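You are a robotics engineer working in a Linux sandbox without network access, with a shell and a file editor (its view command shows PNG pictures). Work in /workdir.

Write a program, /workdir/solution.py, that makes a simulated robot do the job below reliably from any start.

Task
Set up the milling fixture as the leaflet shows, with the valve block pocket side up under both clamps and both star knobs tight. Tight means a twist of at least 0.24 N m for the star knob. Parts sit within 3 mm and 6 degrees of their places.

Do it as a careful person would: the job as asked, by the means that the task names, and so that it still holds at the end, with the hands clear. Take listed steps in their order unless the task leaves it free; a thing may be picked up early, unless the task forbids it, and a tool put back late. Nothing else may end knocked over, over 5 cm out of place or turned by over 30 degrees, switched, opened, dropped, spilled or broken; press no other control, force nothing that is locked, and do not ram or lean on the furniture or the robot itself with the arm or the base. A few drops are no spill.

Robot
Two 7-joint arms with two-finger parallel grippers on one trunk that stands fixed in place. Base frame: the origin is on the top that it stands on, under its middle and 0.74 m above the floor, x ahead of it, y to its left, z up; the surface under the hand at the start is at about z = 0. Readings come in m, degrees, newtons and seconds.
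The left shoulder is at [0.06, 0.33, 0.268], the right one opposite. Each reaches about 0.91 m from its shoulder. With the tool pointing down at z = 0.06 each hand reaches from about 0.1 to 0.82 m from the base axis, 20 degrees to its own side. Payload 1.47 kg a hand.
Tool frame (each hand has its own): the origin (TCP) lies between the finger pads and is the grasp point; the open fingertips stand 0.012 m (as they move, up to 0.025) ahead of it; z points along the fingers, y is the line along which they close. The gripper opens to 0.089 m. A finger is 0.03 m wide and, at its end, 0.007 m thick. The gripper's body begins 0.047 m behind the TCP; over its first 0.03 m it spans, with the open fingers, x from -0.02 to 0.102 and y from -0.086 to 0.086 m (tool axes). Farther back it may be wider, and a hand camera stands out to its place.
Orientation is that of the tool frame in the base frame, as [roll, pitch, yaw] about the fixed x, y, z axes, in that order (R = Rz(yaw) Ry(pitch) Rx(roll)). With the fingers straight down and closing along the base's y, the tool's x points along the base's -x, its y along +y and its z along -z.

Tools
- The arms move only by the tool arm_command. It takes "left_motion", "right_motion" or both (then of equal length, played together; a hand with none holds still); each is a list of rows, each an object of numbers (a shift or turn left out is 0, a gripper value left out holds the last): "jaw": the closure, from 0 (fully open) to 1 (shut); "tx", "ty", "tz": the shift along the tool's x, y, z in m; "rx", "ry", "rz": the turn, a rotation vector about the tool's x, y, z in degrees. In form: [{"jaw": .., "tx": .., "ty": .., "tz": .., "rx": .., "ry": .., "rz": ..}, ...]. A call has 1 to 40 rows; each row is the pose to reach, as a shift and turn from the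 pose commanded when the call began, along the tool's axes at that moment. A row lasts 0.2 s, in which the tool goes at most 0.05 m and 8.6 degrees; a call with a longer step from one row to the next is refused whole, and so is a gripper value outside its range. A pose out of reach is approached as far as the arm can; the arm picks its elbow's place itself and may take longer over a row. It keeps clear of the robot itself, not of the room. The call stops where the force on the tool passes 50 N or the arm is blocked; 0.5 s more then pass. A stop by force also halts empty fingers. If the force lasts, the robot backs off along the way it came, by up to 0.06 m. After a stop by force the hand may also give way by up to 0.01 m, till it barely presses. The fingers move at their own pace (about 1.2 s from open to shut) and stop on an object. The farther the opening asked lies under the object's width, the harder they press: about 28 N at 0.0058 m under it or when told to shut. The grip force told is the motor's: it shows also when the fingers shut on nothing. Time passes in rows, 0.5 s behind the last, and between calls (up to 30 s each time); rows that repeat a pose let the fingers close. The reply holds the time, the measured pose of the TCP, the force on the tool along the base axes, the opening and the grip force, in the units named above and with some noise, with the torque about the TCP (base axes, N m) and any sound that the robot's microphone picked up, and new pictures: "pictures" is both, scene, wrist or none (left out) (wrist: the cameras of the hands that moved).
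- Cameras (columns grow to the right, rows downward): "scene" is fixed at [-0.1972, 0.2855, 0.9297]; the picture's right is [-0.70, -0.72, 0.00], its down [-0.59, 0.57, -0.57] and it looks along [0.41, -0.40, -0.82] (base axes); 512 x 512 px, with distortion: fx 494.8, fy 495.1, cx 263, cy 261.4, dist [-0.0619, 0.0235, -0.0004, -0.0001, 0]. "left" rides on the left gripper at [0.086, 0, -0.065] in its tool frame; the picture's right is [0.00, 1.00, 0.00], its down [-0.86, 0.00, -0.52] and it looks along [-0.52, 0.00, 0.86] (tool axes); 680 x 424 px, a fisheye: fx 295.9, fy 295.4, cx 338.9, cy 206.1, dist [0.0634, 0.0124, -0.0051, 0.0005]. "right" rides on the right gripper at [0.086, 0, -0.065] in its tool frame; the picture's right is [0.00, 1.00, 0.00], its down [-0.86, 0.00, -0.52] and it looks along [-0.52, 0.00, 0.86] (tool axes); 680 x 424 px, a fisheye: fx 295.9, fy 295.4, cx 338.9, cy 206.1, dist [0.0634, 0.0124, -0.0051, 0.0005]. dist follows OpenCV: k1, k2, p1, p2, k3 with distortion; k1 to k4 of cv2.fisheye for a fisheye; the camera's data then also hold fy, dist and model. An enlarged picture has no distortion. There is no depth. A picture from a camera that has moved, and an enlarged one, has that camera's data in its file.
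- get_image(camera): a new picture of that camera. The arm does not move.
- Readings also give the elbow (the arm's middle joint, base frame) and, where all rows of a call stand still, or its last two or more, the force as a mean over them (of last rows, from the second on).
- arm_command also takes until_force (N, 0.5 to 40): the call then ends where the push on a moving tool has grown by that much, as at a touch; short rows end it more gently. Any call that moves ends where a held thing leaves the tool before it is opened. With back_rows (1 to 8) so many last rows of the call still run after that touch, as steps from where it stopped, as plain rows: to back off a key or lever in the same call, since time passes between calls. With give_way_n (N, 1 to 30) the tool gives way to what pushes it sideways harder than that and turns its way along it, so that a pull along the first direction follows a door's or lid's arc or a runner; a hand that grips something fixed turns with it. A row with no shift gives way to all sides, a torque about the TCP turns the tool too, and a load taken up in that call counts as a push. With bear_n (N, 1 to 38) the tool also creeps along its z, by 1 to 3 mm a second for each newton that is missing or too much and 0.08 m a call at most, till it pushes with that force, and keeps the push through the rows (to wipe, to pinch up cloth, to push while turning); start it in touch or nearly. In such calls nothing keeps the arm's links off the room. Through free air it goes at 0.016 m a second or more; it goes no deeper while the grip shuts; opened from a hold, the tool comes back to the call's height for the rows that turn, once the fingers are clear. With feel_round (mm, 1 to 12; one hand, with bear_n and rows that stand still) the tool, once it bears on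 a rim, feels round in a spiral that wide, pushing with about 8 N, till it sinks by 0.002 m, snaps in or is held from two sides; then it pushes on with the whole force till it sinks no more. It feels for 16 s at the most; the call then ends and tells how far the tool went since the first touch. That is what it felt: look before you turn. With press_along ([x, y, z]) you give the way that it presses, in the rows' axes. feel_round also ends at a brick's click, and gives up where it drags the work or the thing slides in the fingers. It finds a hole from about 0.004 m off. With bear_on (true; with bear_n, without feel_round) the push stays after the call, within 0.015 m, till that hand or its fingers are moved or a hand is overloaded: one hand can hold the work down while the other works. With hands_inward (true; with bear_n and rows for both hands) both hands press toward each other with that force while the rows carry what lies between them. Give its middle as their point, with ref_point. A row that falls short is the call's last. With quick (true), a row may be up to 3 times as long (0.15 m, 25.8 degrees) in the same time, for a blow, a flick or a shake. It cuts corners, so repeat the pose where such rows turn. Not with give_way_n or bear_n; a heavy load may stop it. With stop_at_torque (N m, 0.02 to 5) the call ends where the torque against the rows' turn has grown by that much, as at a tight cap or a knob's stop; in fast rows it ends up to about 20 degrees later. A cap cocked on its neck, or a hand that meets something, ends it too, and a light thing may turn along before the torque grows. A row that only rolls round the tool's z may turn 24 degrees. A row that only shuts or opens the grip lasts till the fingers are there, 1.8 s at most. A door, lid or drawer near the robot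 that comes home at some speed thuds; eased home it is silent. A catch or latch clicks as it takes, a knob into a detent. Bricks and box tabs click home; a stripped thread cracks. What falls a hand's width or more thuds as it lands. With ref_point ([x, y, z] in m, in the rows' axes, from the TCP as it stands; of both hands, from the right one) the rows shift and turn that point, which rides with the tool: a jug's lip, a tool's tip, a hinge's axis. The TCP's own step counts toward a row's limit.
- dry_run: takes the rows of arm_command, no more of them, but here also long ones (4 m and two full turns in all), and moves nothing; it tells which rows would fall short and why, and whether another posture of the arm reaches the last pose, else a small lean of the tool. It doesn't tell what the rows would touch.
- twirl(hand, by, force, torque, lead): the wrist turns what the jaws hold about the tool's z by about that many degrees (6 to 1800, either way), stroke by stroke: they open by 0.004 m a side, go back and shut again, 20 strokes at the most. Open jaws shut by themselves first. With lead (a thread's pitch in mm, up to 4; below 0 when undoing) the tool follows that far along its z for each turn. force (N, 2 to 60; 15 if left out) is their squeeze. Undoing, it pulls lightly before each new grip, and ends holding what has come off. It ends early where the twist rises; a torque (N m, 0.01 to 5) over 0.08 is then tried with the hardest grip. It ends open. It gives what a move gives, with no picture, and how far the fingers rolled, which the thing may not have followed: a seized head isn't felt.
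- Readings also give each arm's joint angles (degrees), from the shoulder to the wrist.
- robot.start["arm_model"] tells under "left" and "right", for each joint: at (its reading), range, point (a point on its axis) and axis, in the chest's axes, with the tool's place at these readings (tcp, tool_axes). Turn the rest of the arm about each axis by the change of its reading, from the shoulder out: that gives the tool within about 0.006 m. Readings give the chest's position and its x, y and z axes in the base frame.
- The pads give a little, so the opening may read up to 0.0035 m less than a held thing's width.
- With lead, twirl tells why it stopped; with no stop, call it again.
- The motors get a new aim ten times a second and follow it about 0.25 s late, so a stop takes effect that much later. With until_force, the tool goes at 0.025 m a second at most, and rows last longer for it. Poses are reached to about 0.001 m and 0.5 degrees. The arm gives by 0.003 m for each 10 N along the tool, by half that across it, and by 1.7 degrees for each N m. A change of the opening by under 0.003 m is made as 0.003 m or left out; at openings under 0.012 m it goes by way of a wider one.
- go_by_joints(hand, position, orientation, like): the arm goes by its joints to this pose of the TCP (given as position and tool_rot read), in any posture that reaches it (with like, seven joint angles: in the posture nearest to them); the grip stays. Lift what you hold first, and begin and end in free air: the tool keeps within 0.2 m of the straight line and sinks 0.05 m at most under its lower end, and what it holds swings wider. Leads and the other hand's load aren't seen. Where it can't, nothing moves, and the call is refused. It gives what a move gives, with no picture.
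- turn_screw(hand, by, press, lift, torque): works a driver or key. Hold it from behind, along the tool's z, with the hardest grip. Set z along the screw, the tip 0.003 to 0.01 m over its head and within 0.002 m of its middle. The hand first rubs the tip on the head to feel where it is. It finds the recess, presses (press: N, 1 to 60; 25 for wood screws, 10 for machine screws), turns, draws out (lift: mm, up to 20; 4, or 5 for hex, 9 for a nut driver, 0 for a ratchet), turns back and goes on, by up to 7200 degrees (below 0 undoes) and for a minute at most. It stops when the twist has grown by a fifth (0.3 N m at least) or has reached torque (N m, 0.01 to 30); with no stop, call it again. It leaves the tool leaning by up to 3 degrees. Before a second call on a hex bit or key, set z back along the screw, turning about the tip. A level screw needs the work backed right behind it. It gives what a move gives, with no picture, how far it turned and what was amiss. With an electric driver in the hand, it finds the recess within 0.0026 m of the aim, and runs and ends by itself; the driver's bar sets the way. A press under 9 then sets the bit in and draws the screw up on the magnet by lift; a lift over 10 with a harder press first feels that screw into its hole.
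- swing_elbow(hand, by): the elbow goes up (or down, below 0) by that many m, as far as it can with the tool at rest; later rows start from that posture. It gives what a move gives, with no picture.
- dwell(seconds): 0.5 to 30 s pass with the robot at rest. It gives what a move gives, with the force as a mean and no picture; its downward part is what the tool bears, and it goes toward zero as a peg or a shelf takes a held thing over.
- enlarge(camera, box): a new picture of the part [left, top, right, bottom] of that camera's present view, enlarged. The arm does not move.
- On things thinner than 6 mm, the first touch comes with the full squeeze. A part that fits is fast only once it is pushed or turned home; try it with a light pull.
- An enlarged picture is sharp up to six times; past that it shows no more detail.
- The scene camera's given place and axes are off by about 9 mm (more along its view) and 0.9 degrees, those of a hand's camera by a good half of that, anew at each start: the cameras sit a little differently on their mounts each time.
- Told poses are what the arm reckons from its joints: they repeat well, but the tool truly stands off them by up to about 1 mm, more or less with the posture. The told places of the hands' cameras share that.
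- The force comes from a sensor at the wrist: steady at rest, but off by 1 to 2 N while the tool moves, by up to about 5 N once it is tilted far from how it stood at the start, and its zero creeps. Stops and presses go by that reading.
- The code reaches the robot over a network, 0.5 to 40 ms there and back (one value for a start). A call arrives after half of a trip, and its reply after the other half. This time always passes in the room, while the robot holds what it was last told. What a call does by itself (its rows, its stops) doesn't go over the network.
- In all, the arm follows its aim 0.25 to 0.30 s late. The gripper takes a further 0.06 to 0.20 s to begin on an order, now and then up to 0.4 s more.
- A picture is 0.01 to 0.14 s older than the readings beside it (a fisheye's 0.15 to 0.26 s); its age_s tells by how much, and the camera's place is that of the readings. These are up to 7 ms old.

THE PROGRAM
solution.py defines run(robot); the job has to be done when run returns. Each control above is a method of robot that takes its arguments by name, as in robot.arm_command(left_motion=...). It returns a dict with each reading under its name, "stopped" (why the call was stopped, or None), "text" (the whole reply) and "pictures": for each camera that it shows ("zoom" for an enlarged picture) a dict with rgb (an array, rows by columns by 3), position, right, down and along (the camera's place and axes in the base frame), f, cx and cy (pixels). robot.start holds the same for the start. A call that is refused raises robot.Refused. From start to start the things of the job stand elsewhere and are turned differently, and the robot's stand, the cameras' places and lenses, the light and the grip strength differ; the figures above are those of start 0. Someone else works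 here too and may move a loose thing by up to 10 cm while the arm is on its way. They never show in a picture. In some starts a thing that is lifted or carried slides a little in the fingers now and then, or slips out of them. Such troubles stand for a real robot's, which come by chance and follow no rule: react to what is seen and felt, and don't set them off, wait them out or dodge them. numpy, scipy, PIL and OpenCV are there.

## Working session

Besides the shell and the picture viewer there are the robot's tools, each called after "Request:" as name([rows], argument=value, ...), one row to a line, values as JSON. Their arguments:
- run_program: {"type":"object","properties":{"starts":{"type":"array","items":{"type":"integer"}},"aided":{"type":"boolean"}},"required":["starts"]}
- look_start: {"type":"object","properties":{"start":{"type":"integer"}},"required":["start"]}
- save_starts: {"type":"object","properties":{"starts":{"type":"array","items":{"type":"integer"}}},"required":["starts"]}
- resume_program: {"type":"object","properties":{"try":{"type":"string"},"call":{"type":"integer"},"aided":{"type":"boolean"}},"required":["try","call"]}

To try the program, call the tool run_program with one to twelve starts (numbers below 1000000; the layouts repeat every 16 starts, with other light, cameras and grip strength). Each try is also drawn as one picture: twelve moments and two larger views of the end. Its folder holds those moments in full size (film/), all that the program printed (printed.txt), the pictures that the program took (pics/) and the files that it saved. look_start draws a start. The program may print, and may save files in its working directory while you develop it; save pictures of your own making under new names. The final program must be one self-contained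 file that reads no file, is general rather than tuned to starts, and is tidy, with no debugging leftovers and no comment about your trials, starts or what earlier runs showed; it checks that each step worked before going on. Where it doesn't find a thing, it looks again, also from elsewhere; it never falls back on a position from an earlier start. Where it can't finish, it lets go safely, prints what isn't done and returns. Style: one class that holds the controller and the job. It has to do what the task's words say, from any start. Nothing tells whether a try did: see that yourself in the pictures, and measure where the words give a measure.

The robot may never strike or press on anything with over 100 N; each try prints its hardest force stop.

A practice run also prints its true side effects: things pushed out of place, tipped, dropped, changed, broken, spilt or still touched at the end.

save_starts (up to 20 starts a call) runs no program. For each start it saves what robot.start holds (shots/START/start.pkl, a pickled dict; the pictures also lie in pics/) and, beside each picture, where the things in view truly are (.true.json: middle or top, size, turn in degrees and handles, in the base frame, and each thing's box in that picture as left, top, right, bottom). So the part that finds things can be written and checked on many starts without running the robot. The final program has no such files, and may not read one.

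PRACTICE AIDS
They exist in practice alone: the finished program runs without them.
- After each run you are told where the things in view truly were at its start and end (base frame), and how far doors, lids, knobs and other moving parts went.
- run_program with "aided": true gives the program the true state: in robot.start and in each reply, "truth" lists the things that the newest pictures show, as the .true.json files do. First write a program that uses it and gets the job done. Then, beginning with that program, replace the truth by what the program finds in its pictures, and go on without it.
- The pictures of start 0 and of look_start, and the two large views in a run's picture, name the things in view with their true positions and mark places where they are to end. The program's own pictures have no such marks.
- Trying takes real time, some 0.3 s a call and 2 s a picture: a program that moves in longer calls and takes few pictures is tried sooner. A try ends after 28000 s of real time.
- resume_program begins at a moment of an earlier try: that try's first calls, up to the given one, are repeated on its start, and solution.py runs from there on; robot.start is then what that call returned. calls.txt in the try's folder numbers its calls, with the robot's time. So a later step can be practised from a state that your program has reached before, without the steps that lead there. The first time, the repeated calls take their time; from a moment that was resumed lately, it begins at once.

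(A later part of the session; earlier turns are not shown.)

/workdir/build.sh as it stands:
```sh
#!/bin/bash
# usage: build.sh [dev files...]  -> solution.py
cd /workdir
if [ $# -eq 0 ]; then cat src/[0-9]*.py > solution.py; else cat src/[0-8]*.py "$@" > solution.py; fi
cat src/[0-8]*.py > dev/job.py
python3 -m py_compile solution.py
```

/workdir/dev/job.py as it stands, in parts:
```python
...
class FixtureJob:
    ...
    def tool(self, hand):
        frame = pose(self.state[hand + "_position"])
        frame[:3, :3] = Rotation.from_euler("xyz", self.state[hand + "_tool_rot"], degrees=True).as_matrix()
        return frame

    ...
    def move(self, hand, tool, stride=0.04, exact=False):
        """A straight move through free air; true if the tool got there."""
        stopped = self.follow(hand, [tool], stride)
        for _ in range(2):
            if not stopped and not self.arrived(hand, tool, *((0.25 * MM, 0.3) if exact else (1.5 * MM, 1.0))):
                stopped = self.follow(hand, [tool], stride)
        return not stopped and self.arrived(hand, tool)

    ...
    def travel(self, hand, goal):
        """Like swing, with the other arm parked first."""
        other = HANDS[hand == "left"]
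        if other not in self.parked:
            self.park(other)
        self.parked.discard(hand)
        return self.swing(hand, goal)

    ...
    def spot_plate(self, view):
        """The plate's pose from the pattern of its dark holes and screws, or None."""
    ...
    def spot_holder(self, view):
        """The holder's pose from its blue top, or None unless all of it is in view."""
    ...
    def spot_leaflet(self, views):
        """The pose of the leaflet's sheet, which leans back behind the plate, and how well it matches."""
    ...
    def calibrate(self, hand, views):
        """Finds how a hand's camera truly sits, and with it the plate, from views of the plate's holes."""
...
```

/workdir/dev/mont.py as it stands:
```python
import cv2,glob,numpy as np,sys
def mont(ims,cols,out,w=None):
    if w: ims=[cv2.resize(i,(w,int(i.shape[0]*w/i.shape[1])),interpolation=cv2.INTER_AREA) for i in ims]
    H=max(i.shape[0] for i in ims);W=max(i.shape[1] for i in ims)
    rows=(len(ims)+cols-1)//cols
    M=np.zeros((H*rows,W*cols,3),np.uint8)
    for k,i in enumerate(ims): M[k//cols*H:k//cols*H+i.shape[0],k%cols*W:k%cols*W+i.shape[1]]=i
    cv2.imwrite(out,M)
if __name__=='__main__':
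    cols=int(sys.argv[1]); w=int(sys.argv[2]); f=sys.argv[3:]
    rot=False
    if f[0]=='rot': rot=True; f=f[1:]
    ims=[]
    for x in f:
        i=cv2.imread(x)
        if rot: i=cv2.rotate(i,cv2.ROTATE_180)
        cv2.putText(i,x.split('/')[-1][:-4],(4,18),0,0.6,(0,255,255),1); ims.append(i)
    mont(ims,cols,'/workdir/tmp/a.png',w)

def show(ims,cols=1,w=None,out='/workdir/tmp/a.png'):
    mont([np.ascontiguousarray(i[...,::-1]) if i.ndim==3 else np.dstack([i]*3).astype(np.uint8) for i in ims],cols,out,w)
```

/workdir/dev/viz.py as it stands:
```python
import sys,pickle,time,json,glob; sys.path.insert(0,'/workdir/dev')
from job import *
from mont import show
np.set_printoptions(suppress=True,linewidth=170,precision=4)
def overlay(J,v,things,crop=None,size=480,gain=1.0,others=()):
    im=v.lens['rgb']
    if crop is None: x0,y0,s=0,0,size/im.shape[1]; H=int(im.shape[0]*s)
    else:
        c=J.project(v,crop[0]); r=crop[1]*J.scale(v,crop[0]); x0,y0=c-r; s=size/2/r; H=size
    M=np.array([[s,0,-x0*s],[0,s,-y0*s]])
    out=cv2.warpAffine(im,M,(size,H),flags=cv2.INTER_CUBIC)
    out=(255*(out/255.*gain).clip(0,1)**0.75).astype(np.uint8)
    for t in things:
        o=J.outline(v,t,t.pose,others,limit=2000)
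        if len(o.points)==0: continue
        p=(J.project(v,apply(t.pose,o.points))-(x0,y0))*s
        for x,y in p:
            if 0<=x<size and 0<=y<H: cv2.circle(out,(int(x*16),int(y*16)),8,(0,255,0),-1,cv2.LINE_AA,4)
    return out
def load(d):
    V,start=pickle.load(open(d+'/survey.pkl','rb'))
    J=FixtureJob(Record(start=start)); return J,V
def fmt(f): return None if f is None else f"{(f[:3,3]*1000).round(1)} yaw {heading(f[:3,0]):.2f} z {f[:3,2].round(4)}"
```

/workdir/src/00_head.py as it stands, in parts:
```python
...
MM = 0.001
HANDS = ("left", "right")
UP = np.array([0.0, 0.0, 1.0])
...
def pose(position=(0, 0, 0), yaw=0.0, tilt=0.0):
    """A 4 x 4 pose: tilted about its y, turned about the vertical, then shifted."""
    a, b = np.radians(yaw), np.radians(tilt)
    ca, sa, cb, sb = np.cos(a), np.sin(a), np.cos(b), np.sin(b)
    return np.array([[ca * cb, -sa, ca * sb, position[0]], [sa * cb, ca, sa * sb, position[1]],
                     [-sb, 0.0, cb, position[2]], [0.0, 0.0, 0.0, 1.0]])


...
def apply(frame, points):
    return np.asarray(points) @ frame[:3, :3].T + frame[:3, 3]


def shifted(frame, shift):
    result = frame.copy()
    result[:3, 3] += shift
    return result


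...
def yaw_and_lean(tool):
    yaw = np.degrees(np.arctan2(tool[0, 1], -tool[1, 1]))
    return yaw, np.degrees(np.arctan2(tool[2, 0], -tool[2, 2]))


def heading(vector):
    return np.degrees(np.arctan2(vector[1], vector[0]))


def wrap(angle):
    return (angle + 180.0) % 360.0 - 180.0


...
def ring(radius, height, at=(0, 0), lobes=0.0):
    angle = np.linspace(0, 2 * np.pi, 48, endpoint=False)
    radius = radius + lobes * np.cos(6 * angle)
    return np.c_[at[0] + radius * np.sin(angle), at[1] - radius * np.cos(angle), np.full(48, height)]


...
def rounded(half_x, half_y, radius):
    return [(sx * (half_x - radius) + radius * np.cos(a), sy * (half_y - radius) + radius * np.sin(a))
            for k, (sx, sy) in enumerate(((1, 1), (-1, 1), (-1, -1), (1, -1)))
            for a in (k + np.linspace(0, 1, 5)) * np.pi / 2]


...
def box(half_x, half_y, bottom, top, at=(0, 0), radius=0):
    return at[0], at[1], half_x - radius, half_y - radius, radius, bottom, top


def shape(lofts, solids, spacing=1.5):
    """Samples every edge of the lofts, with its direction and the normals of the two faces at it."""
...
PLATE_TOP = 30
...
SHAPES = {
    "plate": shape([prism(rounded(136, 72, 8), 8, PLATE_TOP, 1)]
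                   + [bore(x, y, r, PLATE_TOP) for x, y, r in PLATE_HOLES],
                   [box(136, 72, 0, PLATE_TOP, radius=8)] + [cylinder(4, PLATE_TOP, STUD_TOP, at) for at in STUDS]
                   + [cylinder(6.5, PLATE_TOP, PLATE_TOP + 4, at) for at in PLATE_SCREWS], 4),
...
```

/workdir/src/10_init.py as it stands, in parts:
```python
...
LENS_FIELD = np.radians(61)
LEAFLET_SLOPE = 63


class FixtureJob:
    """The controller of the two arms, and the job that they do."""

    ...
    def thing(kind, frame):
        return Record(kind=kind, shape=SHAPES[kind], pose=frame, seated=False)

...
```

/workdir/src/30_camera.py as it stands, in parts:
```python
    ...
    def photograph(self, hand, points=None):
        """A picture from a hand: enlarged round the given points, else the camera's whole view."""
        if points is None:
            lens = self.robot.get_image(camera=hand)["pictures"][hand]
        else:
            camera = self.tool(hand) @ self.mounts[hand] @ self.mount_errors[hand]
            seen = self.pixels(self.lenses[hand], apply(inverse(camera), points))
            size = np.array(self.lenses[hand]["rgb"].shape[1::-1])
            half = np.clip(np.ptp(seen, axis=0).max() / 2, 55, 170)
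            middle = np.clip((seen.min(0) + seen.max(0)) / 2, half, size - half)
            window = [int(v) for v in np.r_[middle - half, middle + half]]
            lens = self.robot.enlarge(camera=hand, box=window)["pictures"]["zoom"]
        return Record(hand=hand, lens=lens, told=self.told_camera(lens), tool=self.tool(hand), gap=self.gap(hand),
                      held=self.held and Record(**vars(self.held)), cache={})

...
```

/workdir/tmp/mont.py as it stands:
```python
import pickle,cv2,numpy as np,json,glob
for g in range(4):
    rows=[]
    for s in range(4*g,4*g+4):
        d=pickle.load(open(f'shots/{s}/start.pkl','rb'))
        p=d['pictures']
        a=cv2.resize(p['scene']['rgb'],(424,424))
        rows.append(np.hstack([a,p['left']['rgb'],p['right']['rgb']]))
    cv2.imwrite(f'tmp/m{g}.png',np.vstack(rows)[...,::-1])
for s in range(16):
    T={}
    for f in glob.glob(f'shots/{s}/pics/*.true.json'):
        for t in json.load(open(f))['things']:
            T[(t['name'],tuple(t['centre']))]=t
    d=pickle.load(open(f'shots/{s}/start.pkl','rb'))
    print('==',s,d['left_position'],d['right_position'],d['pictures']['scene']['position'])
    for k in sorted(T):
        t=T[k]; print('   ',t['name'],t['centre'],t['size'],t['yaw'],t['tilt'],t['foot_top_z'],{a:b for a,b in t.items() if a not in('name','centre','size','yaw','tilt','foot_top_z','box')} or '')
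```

```bash
cd /workdir; cat shots/0/pics/000_scene.true.json | head -c 900; python3 - <<'EOF'
import pickle,numpy as np
s=pickle.load(open('shots/0/start.pkl','rb'))
m=s['arm_model']['right']
for k in m: print(k,np.round(m[k],3).tolist())
print([k for k in s])
EOF
sed -n 1,20p tmp/all.txt
```

```text
{"time_s": 0.0, "things": [{"name": "rest button", "centre": [0.334, -0.189, 0.013], "size": [0.016, 0.016, 0.025], "yaw": 49.0, "tilt": 0, "foot_top_z": [0.0, 0.025], "box": [237, 232, 243, 244]}, {"name": "rest button", "centre": [0.107, -0.552, 0.013], "size": [0.016, 0.016, 0.025], "yaw": 30.0, "tilt": 0, "foot_top_z": [0.0, 0.025]}, {"name": "rest button", "centre": [0.407, -0.529, 0.013], "size": [0.016, 0.016, 0.025], "yaw": -77.0, "tilt": 0, "foot_top_z": [0.0, 0.025], "box": [311, 149, 318, 157]}, {"name": "thick locating pin", "centre": [0.124, -0.093, 0.023], "size": [0.012, 0.012, 0.046], "yaw": -91.0, "tilt": 0, "foot_top_z": [0.0, 0.046], "box": [271, 311, 278, 326]}, {"name": "thin locating pin", "centre": [0.336, -0.391, 0.029], "size": [0.008, 0.008, 0.046], "yaw": -89.0, "tilt": 0, "foot_top_z": [0.006, 0.052], "box": [297, 182, 301, 194]}, {"name": "tooling ball", "cenat [-61.64, -28.34, 36.44, 125.27, 16.8, 78.81, 148.13]
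range [[-175.0, 175.0], [-116.0, 118.0], [-175.0, 175.0], [-3.0, 181.0], [-175.0, 175.0], [-95.0, 178.0], [-175.0, 175.0]]
point [[0.06, -0.33, 0.0], [0.06, -0.33, 0.0], [-0.006, -0.208, 0.258], [0.039, -0.226, 0.278], [0.348, -0.392, 0.284], [0.348, -0.392, 0.284], [0.412, -0.432, 0.186]]
axis [[0.0, 0.0, 1.0], [0.88, 0.475, 0.0], [-0.226, 0.418, 0.88], [0.46, 0.842, -0.282], [0.832, -0.52, -0.196], [0.53, 0.848, 0.002], [-0.001, 0.002, -1.0]]
== 0 [0.3161, -0.0515, 0.3862] [0.4121, -0.4318, 0.3047] [-0.1972  0.2855  0.9297]
    fixture parts holder [0.336, -0.417, 0.017] [0.206, 0.166, 0.033] -89.0 0 [0.0, 0.033] 
    heel post [0.143, -0.401, 0.028] [0.02, 0.02, 0.056] -108.0 0 [0.0, 0.056] 
    heel post [0.464, -0.465, 0.01] [0.02, 0.02, 0.056] -105.0 90 [-0.004, 0.024] 
    rest button [0.107, -0.552, 0.013] [0.016, 0.016, 0.025] 30.0 0 [0.0, 0.025] 
    rest button [0.334, -0.189, 0.013] [0.016, 0.016, 0.025] 49.0 0 [0.0, 0.025] 
    rest button [0.407, -0.529, 0.013] [0.016, 0.016, 0.025] -77.0 0 [0.0, 0.025] 
    star knob [0.161, 0.059, 0.014] [0.035, 0.04, 0.028] -13.0 0 [0.0, 0.028] 
    star knob [0.328, -0.055, 0.014] [0.035, 0.04, 0.028] 31.0 0 [0.0, 0.028] 
    strap clamp [0.344, 0.045, 0.006] [0.076, 0.028, 0.012] -136.0 0 [0.0, 0.012] 
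    strap clamp [0.36, 0.168, 0.006] [0.076, 0.028, 0.012] 47.0 0 [0.0, 0.012] 
    thick locating pin [0.124, -0.093, 0.023] [0.012, 0.012, 0.046] -91.0 0 [0.0, 0.046] 
    thick washer [0.394, -0.39, 0.032] [0.024, 0.024, 0.006] -89.0 0 [0.029, 0.035] 
    thick washer [0.394, -0.338, 0.032] [0.024, 0.024, 0.006] -89.0 0 [0.029, 0.035] 
    thin locating pin [0.336, -0.391, 0.029] [0.008, 0.008, 0.046] -89.0 0 [0.006, 0.052] 
    tooling ball [0.131, -0.21, 0.027] [0.018, 0.018, 0.055] 47.0 0 [0.0, 0.055] 
    valve block [0.196, 0.205, 0.012] [0.13, 0.056, 0.024] -41.0 0 [0.0, 0.024] 
== 1 [0.39, -0.0338, 0.2968] [0.4432, -0.4625, 0.282] [ 0.0081 -0.727   0.8281]
    heel post [0.191, -0.476, 0.028] [0.02, 0.02, 0.056] -95.0 0 [0.0, 0.056] 
    heel post [0.397, -0.445, 0.028] [0.02, 0.02, 0.056] 2.0 0 [0.0, 0.056] 
Traceback (most recent call last):
  File "<stdin>", line 4, in <module>
    return _wrapfunc(a, 'round', decimals=decimals, out=out)
    return _wrapit(obj, method, *args, **kwds)
    result = getattr(arr, method)(*args, **kwds)
numpy._core._exceptions._UFuncOutputCastingError: Cannot cast ufunc 'multiply' output from dtype('float64') to dtype('bool') with casting rule 'same_kind'
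```

```bash
cd /workdir; cat > dev/truth.py <<'EOF'
import json,glob,numpy as np
NAMES={'rest button':'button','thick locating pin':'thick pin','thin locating pin':'thin pin','tooling ball':'ball','valve block':'block','heel post':'post','strap clamp':'clamp','thick washer':'washer','star knob':'knob','fixture parts holder':'holder','leaflet':'leaflet'}
def truth(n):
    out={}
    for f in glob.glob(f'/workdir/shots/{n%16}/pics/*.true.json'):
        d=json.load(open(f)); d=d if isinstance(d,list) else d.get('things',d)
        for t in d: out[(t['name'],tuple(t.get('middle',t.get('top'))))]=t
    return list(out.values())
if __name__=='__main__':
    import matplotlib; matplotlib.use('Agg')
EOF
python3 - <<'EOF'
import sys; sys.path.insert(0,'/workdir/dev')
from truth import *
for n in range(16):
    T=truth(n); P=np.array([t['middle'] for t in T if t['name'] not in('leaflet','fixture parts holder')])
    L=[t['middle'] for t in T if t['name']=='leaflet']
    print(n,len(P),P.min(0)[:2],P.max(0)[:2],L)
EOF
```

```text
Traceback (most recent call last):
  File "<stdin>", line 4, in <module>
  File "/workdir/dev/truth.py", line 7, in truth
    for t in d: out[(t['name'],tuple(t.get('middle',t.get('top'))))]=t
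                               ~~~~~^^^^^^^^^^^^^^^^^^^^^^^^^^^^^^
TypeError: 'NoneType' object is not iterable
```

```bash
cd /workdir; sed -i "s/t.get('middle',t.get('top'))/t['centre']/" dev/truth.py; python3 - <<'EOF'
import sys; sys.path.insert(0,'/workdir/dev')
from truth import *
for n in range(16):
    T=truth(n); P=np.array([t['centre'] for t in T if t['name'] not in('leaflet','fixture parts holder')])
    L=[t['centre'] for t in T if t['name']=='leaflet']
    print(n,len(P),P.min(0)[:2],P.max(0)[:2],L,[t['centre'] for t in T if 'holder' in t['name']])
EOF
python3 - <<'EOF'
s=open('/workdir/src/00_head.py').read()
s=s.replace('rounded(136, 72, 8)','rounded(140, 75, 8)').replace('box(136, 72, 0, PLATE_TOP','box(140, 75, 0, PLATE_TOP')
s=s.replace('radius = radius + lobes * np.cos(6 * angle)','radius = radius - lobes * np.cos(6 * angle)')
open('/workdir/src/00_head.py','w').write(s)

s=open('/workdir/src/30_camera.py').read()
s=s.replace('''        if points is None:
            lens = self''','''        self.state = self.robot.dwell(seconds=0.5)
        if points is None:
            lens = self''')
s=s.replace('''held=self.held and Record(**vars(self.held)), cache={})''','''held=self.held and Record(**vars(self.held)), cache={},
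                      joints={side: np.array(self.state[side + "_joint angles"]) for side in HANDS})''')
open('/workdir/src/30_camera.py','w').write(s)
EOF
cat > src/45_survey.py <<'EOF'
    # --------------------------------------------------------------------------------------- survey

    def look_from(self, viewpoints, points=None):
        """A picture from the first of the viewpoints that a hand gets to, or None."""
        for viewpoint in viewpoints[:4]:
            if self.travel(viewpoint.hand, viewpoint.tool):
                return self.photograph(viewpoint.hand, points)
        return None

    def overview(self, y, hands=HANDS):
        return self.look_from(self.viewpoints(np.array([0.31, y, 0]), 0.55, 0, hands, lowest=0.36))

    def calibrate_on_plate(self, hand):
        """Looks at the plate from different sides and distances until the hand's camera is calibrated."""
        views, yaws = [], []
        for k, (along, span, slant) in enumerate(CALIBRATION_VIEWS):
            target = apply(self.plate.pose, (along, 0, PLATE_TOP * MM))
            viewpoints = self.viewpoints(target, span, slant, [hand], lowest=0.15)
            viewpoints.sort(key=lambda v: v.cost + sum(1.5 * np.exp(-(wrap(yaw_and_lean(v.tool)[0] - yaw) / 60) ** 2)
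                                                       for yaw in yaws))
            view = self.look_from(viewpoints, apply(self.plate.pose, self.plate.shape.hull))
            if view:
                views.append(view)
                yaws.append(yaw_and_lean(view.tool)[0])
            if k >= 4 and self.calibrate(hand, views):
                break
        return views
EOF
python3 - <<'EOF'
s=open('/workdir/src/10_init.py').read()
s=s.replace("LEAFLET_SLOPE = 63\n","""LEAFLET_SLOPE = 63
# Views of the plate for calibration: where along it to aim, from how far, and at what slant.
CALIBRATION_VIEWS = ((0, 0.40, 0), (0.08, 0.30, 25), (-0.08, 0.30, 25), (-0.07, 0.26, 5), (0.07, 0.26, 5),
                     (0, 0.36, 25), (0, 0.32, 10), (0, 0.44, 15))
""")
open('/workdir/src/10_init.py','w').write(s)
EOF
cat > dev/e5.py <<'EOF'


import pickle,time
def run(robot):
    J=FixtureJob(robot); V=[]
    def add(v,tag,target=None):
        if v is None: print('no view',tag,target); return
        v.tag=tag; v.target=target; V.append(v)
    for h in HANDS:
        if J.tool(h)[2,3]<0.33: J.move(h,shifted(J.tool(h),UP*(0.33-J.tool(h)[2,3])))
    for h in HANDS:
        s=np.sign(J.bases[h][1])
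        add(J.overview(0.15 if J.plate is None else J.plate.pose[1,3]+0.12*s,[h]),'over')
        if J.plate is None:
            f=J.spot_plate(V[-1])
            if f is None:
                print('second overview'); add(J.overview(-0.15,[h]),'over'); f=J.spot_plate(V[-1])
            J.plate=J.thing('plate',f)
            if abs(f[1,3]-0.15)>0.2: add(J.overview(f[1,3],[h]),'over')
            sc,f=J.spot_leaflet([v for v in V if v.tag=='over']); J.leaflet=J.thing('leaflet',f); print('leaflet',round(sc,2),f[:3,3].round(3))
        for v in J.calibrate_on_plate(h): add(v,'cal')
        print(h,h in J.calibrated,J.plate.pose[:3,3].round(4),round(heading(J.plate.pose[:3,0]),2))
        y0=J.plate.pose[1,3]
        T=[(x,y0+y) for k,y in enumerate(np.arange(-0.44,0.45,0.22)[::-1]) for x in ((0.17,0.42) if k%2 else (0.42,0.17))]
        for x,y in T:
            if y*s<0: continue
            X=np.array([x,y,0])
            add(J.look_from(J.viewpoints(X,0.44,0,[h],lowest=0.2),X+ring(0.175,0)),'tile',X)
    for v in V: v.cache={}
    pickle.dump((V,{k:v for k,v in robot.start.items()}),open('survey.pkl','wb'))
EOF
./build.sh dev/e5.py
```

```text
0 15 [ 0.107 -0.552] [0.464 0.205] [] [[0.336, -0.417, 0.017]]
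1 15 [ 0.155 -0.476] [0.438 0.366] [[0.558, -0.064, 0.133]] []
2 15 [ 0.133 -0.345] [0.463 0.405] [[0.589, 0.036, 0.133]] []
3 15 [ 0.05  -0.113] [0.415 0.718] [[0.537, 0.307, 0.133]] []
4 15 [ 0.061 -0.64 ] [0.433 0.151] [] [[0.17, -0.558, 0.017]]
5 15 [ 0.123 -0.28 ] [0.531 0.526] [[0.609, 0.116, 0.133]] []
6 15 [ 0.116 -0.457] [0.448 0.401] [[0.574, 0.047, 0.133]] []
7 15 [ 0.113 -0.683] [0.466 0.187] [[0.595, -0.301, 0.133]] []
8 15 [ 0.166 -0.409] [0.459 0.319] [[0.598, 0.008, 0.133]] []
9 15 [ 0.135 -0.356] [0.435 0.331] [[0.586, 0.044, 0.133]] []
10 15 [ 0.145 -0.208] [0.466 0.598] [[0.597, 0.182, 0.133]] []
11 15 [ 0.097 -0.421] [0.467 0.244] [[0.541, -0.06, 0.133]] []
12 15 [ 0.075 -0.578] [0.591 0.149] [] [[0.291, -0.419, 0.017]]
13 15 [ 0.145 -0.567] [0.486 0.197] [[0.58, -0.158, 0.133]] []
14 15 [ 0.063 -0.271] [0.552 0.503] [[0.539, 0.211, 0.133]] []
15 15 [ 0.066 -0.408] [0.432 0.372] [[0.586, 0.035, 0.133]] []
```

Request:
run_program(starts=[0,4,7,12,14,2])

```text
start 0: the program ran to its end; ended at 96 s after 76 calls; force stops 0; side effects: none; picture: runs/011_start0/film.png
truly, at the start (base frame, m): rest button middle [0.334, -0.189, 0.013], turned 49.0 degrees; rest button middle [0.107, -0.552, 0.013], turned 30.0 degrees; rest button middle [0.407, -0.529, 0.013], turned -77.0 degrees; thick locating pin middle [0.124, -0.093, 0.023], turned -91.0 degrees; thin locating pin middle [0.336, -0.391, 0.029], turned -89.0 degrees; tooling ball middle [0.131, -0.21, 0.027], turned 47.0 degrees; valve block middle [0.196, 0.205, 0.012], turned -41.0 degrees; heel post middle [0.464, -0.465, 0.01], turned -105.0 degrees; strap clamp middle [0.344, 0.045, 0.006], turned -136.0 degrees; thick washer middle [0.394, -0.338, 0.032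], turned -89.0 degrees; heel post middle [0.143, -0.401, 0.028], turned -108.0 degrees; strap clamp middle [0.36, 0.168, 0.006], turned 47.0 degrees; thick washer middle [0.394, -0.39, 0.032], turned -89.0 degrees; star knob middle [0.328, -0.055, 0.014], turned 31.0 degrees; star knob middle [0.161, 0.059, 0.014], turned -13.0 degrees; fixture parts holder middle [0.336, -0.417, 0.017], turned -89.0 degrees
truly, at the end (base frame, m): rest button middle [0.334, -0.189, 0.013], turned 49.0 degrees; rest button middle [0.107, -0.552, 0.013], turned 30.0 degrees; rest button middle [0.407, -0.529, 0.013], turned -77.0 degrees; thick locating pin middle [0.124, -0.093, 0.023], turned -91.0 degrees; thin locating pin middle [0.336, -0.391, 0.029], turned -89.0 degrees; tooling ball middle [0.131, -0.21, 0.027], turned 47.0 degrees; valve block middle [0.196, 0.205, 0.012], turned -41.0 degrees; heel post middle [0.464, -0.465, 0.01], turned -105.0 degrees; strap clamp middle [0.344, 0.045, 0.006], turned -136.0 degrees; thick washer middle [0.394, -0.338, 0.032], turned -89.0 degrees; heel post middle [0.143, -0.401, 0.028], turned -108.0 degrees; strap clamp middle [0.36, 0.168, 0.006], turned 47.0 degrees; thick washer middle [0.394, -0.39, 0.032], turned -89.0 degrees; star knob middle [0.328, -0.055, 0.014], turned 31.0 degrees; star knob middle [0.161, 0.059, 0.014], turned -13.0 degrees; fixture parts holder middle [0.336, -0.417, 0.017], turned -89.0 degrees
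leaflet 0.91 [ 0.46  -0.139  0.002]
left True [ 0.2302 -0.1509  0.    ] 89.98
right True [ 2.296e-01 -1.520e-01  2.000e-04] 89.78

start 4: the program ran to its end; ended at 98 s after 75 calls; force stops 0; side effects: none; picture: runs/011_start4/film.png
truly, at the start (base frame, m): rest button middle [0.378, -0.23, 0.013], turned -10.0 degrees; rest button middle [0.433, -0.518, 0.013], turned -74.0 degrees; rest button middle [0.089, -0.453, 0.013], turned 151.0 degrees; thick locating pin middle [0.061, -0.531, 0.006], turned -82.0 degrees; thin locating pin middle [0.173, -0.532, 0.029], turned -97.0 degrees; tooling ball middle [0.255, -0.64, 0.027], turned -75.0 degrees; valve block middle [0.158, 0.043, 0.012], turned -175.0 degrees; heel post middle [0.066, -0.624, 0.028], turned 121.0 degrees; strap clamp middle [0.239, -0.039, 0.006], turned 18.0 degrees; thick washer middle [0.238, -0.488, 0.032], turned -97.0 degrees; heel post middle [0.175, -0.324, 0.028], turned 95.0 degrees; strap clamp middle [0.249, 0.151, 0.006], turned -85.0 degrees; thick washer middle [0.231, -0.54, 0.032], turned -97.0 degrees; star knob middle [0.353, 0.019, 0.014], turned -145.0 degrees; star knob middle [0.38, -0.283, 0.014], turned -98.0 degrees; fixture parts holder middle [0.17, -0.558, 0.017], turned -97.0 degrees
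truly, at the end (base frame, m): rest button middle [0.378, -0.23, 0.013], turned -10.0 degrees; rest button middle [0.433, -0.518, 0.013], turned -74.0 degrees; rest button middle [0.089, -0.453, 0.013], turned 151.0 degrees; thick locating pin middle [0.061, -0.531, 0.006], turned -82.0 degrees; thin locating pin middle [0.173, -0.532, 0.029], turned -97.0 degrees; tooling ball middle [0.255, -0.64, 0.027], turned -75.0 degrees; valve block middle [0.158, 0.043, 0.012], turned -175.0 degrees; heel post middle [0.066, -0.624, 0.028], turned 121.0 degrees; strap clamp middle [0.239, -0.039, 0.006], turned 18.0 degrees; thick washer middle [0.238, -0.488, 0.032], turned -97.0 degrees; heel post middle [0.175, -0.324, 0.028], turned 95.0 degrees; strap clamp middle [0.249, 0.151, 0.006], turned -85.0 degrees; thick washer middle [0.231, -0.54, 0.032], turned -97.0 degrees; star knob middle [0.353, 0.019, 0.014], turned -145.0 degrees; star knob middle [0.38, -0.283, 0.014], turned -98.0 degrees; fixture parts holder middle [0.17, -0.558, 0.017], turned -97.0 degrees
leaflet 0.77 [ 0.452 -0.247 -0.001]
left True [ 0.2788 -0.2503 -0.    ] 89.92
right True [ 2.789e-01 -2.502e-01 -2.000e-04] 90.11

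start 7: the program ran to its end; ended at 98 s after 75 calls; force stops 0; side effects: none; picture: runs/011_start7/film.png
truly, at the start (base frame, m): rest button middle [0.466, -0.346, 0.013], turned -46.0 degrees; rest button middle [0.186, -0.623, 0.013], turned 85.0 degrees; rest button middle [0.171, -0.325, 0.013], turned 179.0 degrees; thick locating pin middle [0.113, -0.568, 0.023], turned -118.0 degrees; thin locating pin middle [0.318, -0.495, 0.029], turned -81.0 degrees; tooling ball middle [0.362, -0.683, 0.027], turned 18.0 degrees; valve block middle [0.144, -0.007, 0.012], turned -41.0 degrees; heel post middle [0.136, -0.469, 0.028], turned 119.0 degrees; strap clamp middle [0.361, 0.187, 0.006], turned -22.0 degrees; thick washer middle [0.367, -0.435, 0.032], turned -81.0 degrees; heel post middle [0.326, -0.667, 0.01], turned -7.0 degrees; strap clamp middle [0.149, -0.242, 0.006], turned 93.0 degrees; thick washer middle [0.375, -0.486, 0.032], turned -81.0 degrees; star knob middle [0.305, -0.089, 0.014], turned -131.0 degrees; star knob middle [0.158, -0.16, 0.014], turned 94.0 degrees; leaflet middle [0.595, -0.301, 0.133], turned -89.0 degrees
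truly, at the end (base frame, m): rest button middle [0.466, -0.346, 0.013], turned -46.0 degrees; rest button middle [0.186, -0.623, 0.013], turned 85.0 degrees; rest button middle [0.171, -0.325, 0.013], turned 179.0 degrees; thick locating pin middle [0.113, -0.568, 0.023], turned -118.0 degrees; thin locating pin middle [0.318, -0.495, 0.029], turned -81.0 degrees; tooling ball middle [0.362, -0.683, 0.027], turned 18.0 degrees; valve block middle [0.144, -0.007, 0.012], turned -41.0 degrees; heel post middle [0.136, -0.469, 0.028], turned 119.0 degrees; strap clamp middle [0.361, 0.187, 0.006], turned -22.0 degrees; thick washer middle [0.367, -0.435, 0.032], turned -81.0 degrees; heel post middle [0.326, -0.667, 0.01], turned -7.0 degrees; strap clamp middle [0.149, -0.242, 0.006], turned 93.0 degrees; thick washer middle [0.375, -0.486, 0.032], turned -81.0 degrees; star knob middle [0.305, -0.089, 0.014], turned -131.0 degrees; star knob middle [0.158, -0.16, 0.014], turned 94.0 degrees; fixture parts holder middle [0.322, -0.521, 0.017], turned -81.0 degrees
leaflet 0.65 [ 0.49  -0.309 -0.002]
left True [ 0.2788 -0.2511 -0.    ] 90.02
right True [ 2.778e-01 -2.503e-01 -2.000e-04] 89.94

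start 12: the program ran to its end; ended at 99 s after 76 calls; force stops 0; side effects: none; picture: runs/011_start12/film.png
truly, at the start (base frame, m): rest button middle [0.247, -0.578, 0.013], turned 8.0 degrees; rest button middle [0.406, -0.416, 0.013], turned -6.0 degrees; rest button middle [0.17, -0.302, 0.013], turned 30.0 degrees; thick locating pin middle [0.124, -0.461, 0.023], turned -48.0 degrees; thin locating pin middle [0.293, -0.393, 0.029], turned -95.0 degrees; tooling ball middle [0.347, -0.561, 0.027], turned 152.0 degrees; valve block middle [0.075, 0.149, 0.012], turned 90.0 degrees; heel post middle [0.325, -0.308, 0.01], turned 87.0 degrees; strap clamp middle [0.418, -0.097, 0.006], turned -23.0 degrees; thick washer middle [0.355, -0.346, 0.032], turned -95.0 degrees; heel post middle [0.402, -0.545, 0.01], turned 56.0 degrees; strap clamp middle [0.126, 0.014, 0.006], turned 40.0 degrees; thick washer middle [0.351, -0.397, 0.032], turned -95.0 degrees; star knob middle [0.591, 0.075, 0.014], turned -9.0 degrees; star knob middle [0.31, 0.091, 0.014], turned -89.0 degrees; fixture parts holder middle [0.291, -0.419, 0.017], turned -95.0 degrees
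truly, at the end (base frame, m): rest button middle [0.247, -0.578, 0.013], turned 8.0 degrees; rest button middle [0.406, -0.416, 0.013], turned -6.0 degrees; rest button middle [0.17, -0.302, 0.013], turned 30.0 degrees; thick locating pin middle [0.124, -0.461, 0.023], turned -48.0 degrees; thin locating pin middle [0.293, -0.393, 0.029], turned -95.0 degrees; tooling ball middle [0.347, -0.561, 0.027], turned 152.0 degrees; valve block middle [0.075, 0.149, 0.012], turned 90.0 degrees; heel post middle [0.325, -0.308, 0.01], turned 87.0 degrees; strap clamp middle [0.418, -0.097, 0.006], turned -23.0 degrees; thick washer middle [0.355, -0.346, 0.032], turned -95.0 degrees; heel post middle [0.402, -0.545, 0.01], turned 56.0 degrees; strap clamp middle [0.126, 0.014, 0.006], turned 40.0 degrees; thick washer middle [0.351, -0.397, 0.032], turned -95.0 degrees; star knob middle [0.591, 0.075, 0.014], turned -9.0 degrees; star knob middle [0.31, 0.091, 0.014], turned -89.0 degrees; fixture parts holder middle [0.291, -0.419, 0.017], turned -95.0 degrees
leaflet 0.97 [ 0.501 -0.239 -0.001]
left True [ 0.2794 -0.1506  0.    ] 90.0
right True [ 2.793e-01 -1.504e-01 -2.000e-04] 89.88

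start 14: the program ran to its end; ended at 96 s after 73 calls; force stops 0; side effects: none; picture: runs/011_start14/film.png
truly, at the start (base frame, m): rest button middle [0.297, -0.01, 0.008], turned -179.0 degrees; rest button middle [0.157, -0.17, 0.013], turned -164.0 degrees; rest button middle [0.194, -0.068, 0.013], turned 115.0 degrees; thick locating pin middle [0.392, -0.01, 0.023], turned 15.0 degrees; thin locating pin middle [0.295, -0.114, 0.029], turned -90.0 degrees; tooling ball middle [0.4, 0.03, 0.027], turned -141.0 degrees; valve block middle [0.206, 0.402, 0.012], turned 166.0 degrees; heel post middle [0.221, -0.271, 0.01], turned 175.0 degrees; strap clamp middle [0.552, 0.503, 0.006], turned 145.0 degrees; thick washer middle [0.353, -0.062, 0.032], turned -90.0 degrees; heel post middle [0.401, -0.086, 0.028], turned 2.0 degrees; strap clamp middle [0.376, 0.233, 0.006], turned -84.0 degrees; thick washer middle [0.353, -0.114, 0.032], turned -90.0 degrees; star knob middle [0.063, 0.161, 0.014], turned 87.0 degrees; star knob middle [0.359, 0.372, 0.014], turned 96.0 degrees; leaflet middle [0.539, 0.211, 0.133], turned -86.0 degrees
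truly, at the end (base frame, m): rest button middle [0.297, -0.01, 0.008], turned -179.0 degrees; rest button middle [0.157, -0.17, 0.013], turned -164.0 degrees; rest button middle [0.194, -0.068, 0.013], turned 115.0 degrees; thick locating pin middle [0.392, -0.01, 0.023], turned 15.0 degrees; thin locating pin middle [0.295, -0.114, 0.029], turned -90.0 degrees; tooling ball middle [0.4, 0.03, 0.027], turned -141.0 degrees; valve block middle [0.206, 0.402, 0.012], turned 166.0 degrees; heel post middle [0.221, -0.271, 0.01], turned 175.0 degrees; strap clamp middle [0.552, 0.503, 0.006], turned 145.0 degrees; thick washer middle [0.353, -0.062, 0.032], turned -90.0 degrees; heel post middle [0.401, -0.086, 0.028], turned 2.0 degrees; strap clamp middle [0.376, 0.233, 0.006], turned -84.0 degrees; thick washer middle [0.353, -0.114, 0.032], turned -90.0 degrees; star knob middle [0.063, 0.161, 0.014], turned 87.0 degrees; star knob middle [0.359, 0.372, 0.014], turned 96.0 degrees; fixture parts holder middle [0.295, -0.14, 0.017], turned -90.0 degrees
leaflet 0.51 [ 0.374 -0.019  0.   ]
left True [2.809e-01 1.511e-01 2.000e-04] 89.89
right True [ 0.2812  0.1508 -0.    ] 89.98

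start 2: the program ran to its end; ended at 97 s after 72 calls; force stops 0; side effects: none; picture: runs/011_start2/film.png
truly, at the start (base frame, m): rest button middle [0.455, 0.02, 0.013], turned -155.0 degrees; rest button middle [0.155, -0.345, 0.013], turned 146.0 degrees; rest button middle [0.397, -0.335, 0.013], turned -7.0 degrees; thick locating pin middle [0.133, -0.16, 0.023], turned 112.0 degrees; thin locating pin middle [0.295, -0.214, 0.029], turned -90.0 degrees; tooling ball middle [0.224, -0.113, 0.027], turned -109.0 degrees; valve block middle [0.233, 0.263, 0.012], turned 87.0 degrees; heel post middle [0.185, 0.002, 0.028], turned 54.0 degrees; strap clamp middle [0.463, 0.336, 0.006], turned 59.0 degrees; thick washer middle [0.353, -0.162, 0.032], turned -90.0 degrees; heel post middle [0.41, -0.069, 0.028], turned -59.0 degrees; strap clamp middle [0.393, 0.22, 0.006], turned 159.0 degrees; thick washer middle [0.353, -0.214, 0.032], turned -90.0 degrees; star knob middle [0.385, 0.405, 0.014], turned 39.0 degrees; star knob middle [0.379, 0.058, 0.014], turned -177.0 degrees; leaflet middle [0.589, 0.036, 0.133], turned -92.0 degrees
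truly, at the end (base frame, m): rest button middle [0.455, 0.02, 0.013], turned -155.0 degrees; rest button middle [0.155, -0.345, 0.013], turned 146.0 degrees; rest button middle [0.397, -0.335, 0.013], turned -7.0 degrees; thick locating pin middle [0.133, -0.16, 0.023], turned 112.0 degrees; thin locating pin middle [0.295, -0.214, 0.029], turned -90.0 degrees; tooling ball middle [0.224, -0.113, 0.027], turned -109.0 degrees; valve block middle [0.233, 0.263, 0.012], turned 87.0 degrees; heel post middle [0.185, 0.002, 0.028], turned 54.0 degrees; strap clamp middle [0.463, 0.336, 0.006], turned 59.0 degrees; thick washer middle [0.353, -0.162, 0.032], turned -90.0 degrees; heel post middle [0.41, -0.069, 0.028], turned -59.0 degrees; strap clamp middle [0.393, 0.22, 0.006], turned 159.0 degrees; thick washer middle [0.353, -0.214, 0.032], turned -90.0 degrees; star knob middle [0.385, 0.405, 0.014], turned 39.0 degrees; star knob middle [0.379, 0.058, 0.014], turned -177.0 degrees; fixture parts holder middle [0.295, -0.24, 0.017], turned -90.0 degrees
leaflet 0.71 [0.497 0.028 0.004]
left True [2.79e-01 4.99e-02 1.00e-04] 89.99
right True [ 0.2794  0.05   -0.0003] 89.98
```

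```bash
ls /workdir/runs
```

```text
002_start1
003_start0
004_start0
005_start0
006_start0
007_start8
008_start0
008_start3
008_start7
009_start14
010_start0
010_start3
011_start0
011_start12
011_start14
011_start2
011_start4
011_start7
```

```bash
cd /workdir/dev; cat >> viz.py <<'EOF'
import os
def prepared(d):
    J,V=load(d)
    over=[v for v in V if v.tag=='over']
    for v in over:
        f=J.spot_plate(v)
        if f is not None: J.plate=J.thing('plate',f); break
    for h in HANDS: J.calibrate(h,[v for v in V if v.tag=='cal' and v.hand==h])
    for v in V: v.cache={}
    return J,V
EOF
cat > t5.py <<'EOF'
from viz import *
ims=[]
for d in sorted(glob.glob('../runs/011_*')):
    J,V=prepared(d); over=[v for v in V if v.tag=='over']
    s,f=J.spot_leaflet(over); J.leaflet=J.thing('leaflet',f)
    print(d,round(s,2),fmt(f),(f[:3,3]-J.plate.pose[:3,3]).round(3))
    hs=[J.spot_holder(v) for v in over]; print('    ',[fmt(h) for h in hs])
    for v,h in list(zip(over,hs))[-2:]: ims.append(overlay(J,v,[J.leaflet]+([J.thing('holder',h)] if h is not None else []),size=640))
show(ims,3)
EOF
python3 t5.py
```

```text
../runs/011_start0 0.94 [ 463.1 -136.8    7.3] yaw 1.43 z [-0.8779 -0.0236  0.4782] [0.234 0.015 0.007]
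     ['[ 336.4 -419.4    0.5] yaw -89.56 z [-0. -0.  1.]', '[ 336.2 -420.    -0.7] yaw -89.46 z [-0. -0.  1.]', '[ 333.4 -418.3   -0.1] yaw -89.65 z [-0. -0.  1.]']
../runs/011_start12 0.97 [ 497.8 -243.    10.7] yaw 0.47 z [-0.8605 -0.0053  0.5095] [ 0.219 -0.093  0.011]
     ['[ 289.9 -420.5    1. ] yaw -94.67 z [-0. -0.  1.]', '[ 290.  -420.8   -0.3] yaw -94.74 z [-0. -0.  1.]', '[ 288.4 -417.9    0.2] yaw -94.80 z [-0. -0.  1.]']
../runs/011_start14 0.93 [449.4 202.    4.4] yaw 5.28 z [-0.8757 -0.086   0.4751] [0.168 0.051 0.004]
     ['[ 295.4 -140.8   -0.8] yaw -90.12 z [ 0. -0.  1.]', '[ 297.4 -138.3   -0.6] yaw -90.02 z [ 0. -0.  1.]']
../runs/011_start2 0.94 [494.2  32.9   6.4] yaw 0.10 z [-0.8812 -0.0023  0.4727] [ 0.215 -0.017  0.007]
     ['[ 293.9 -242.2   -1.2] yaw -90.03 z [ 0. -0.  1.]', '[ 294.3 -238.3   -1.2] yaw -90.10 z [ 0. -0.  1.]']
../runs/011_start4 0.88 [ 459.1 -244.1    5.8] yaw -8.09 z [-0.8713  0.1297  0.4733] [0.18  0.006 0.006]
     [None, None, '[ 169.5 -559.5   -0.6] yaw -97.37 z [ 0. -0.  1.]']
../runs/011_start7 0.91 [ 505.3 -305.3    5.4] yaw 1.55 z [-0.8777 -0.0256  0.4786] [ 0.228 -0.055  0.006]
     ['[ 321.2 -522.2    1.2] yaw -80.69 z [0. 0. 1.]', None, '[ 320.2 -522.7   -0.2] yaw -80.67 z [0. 0. 1.]']
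```

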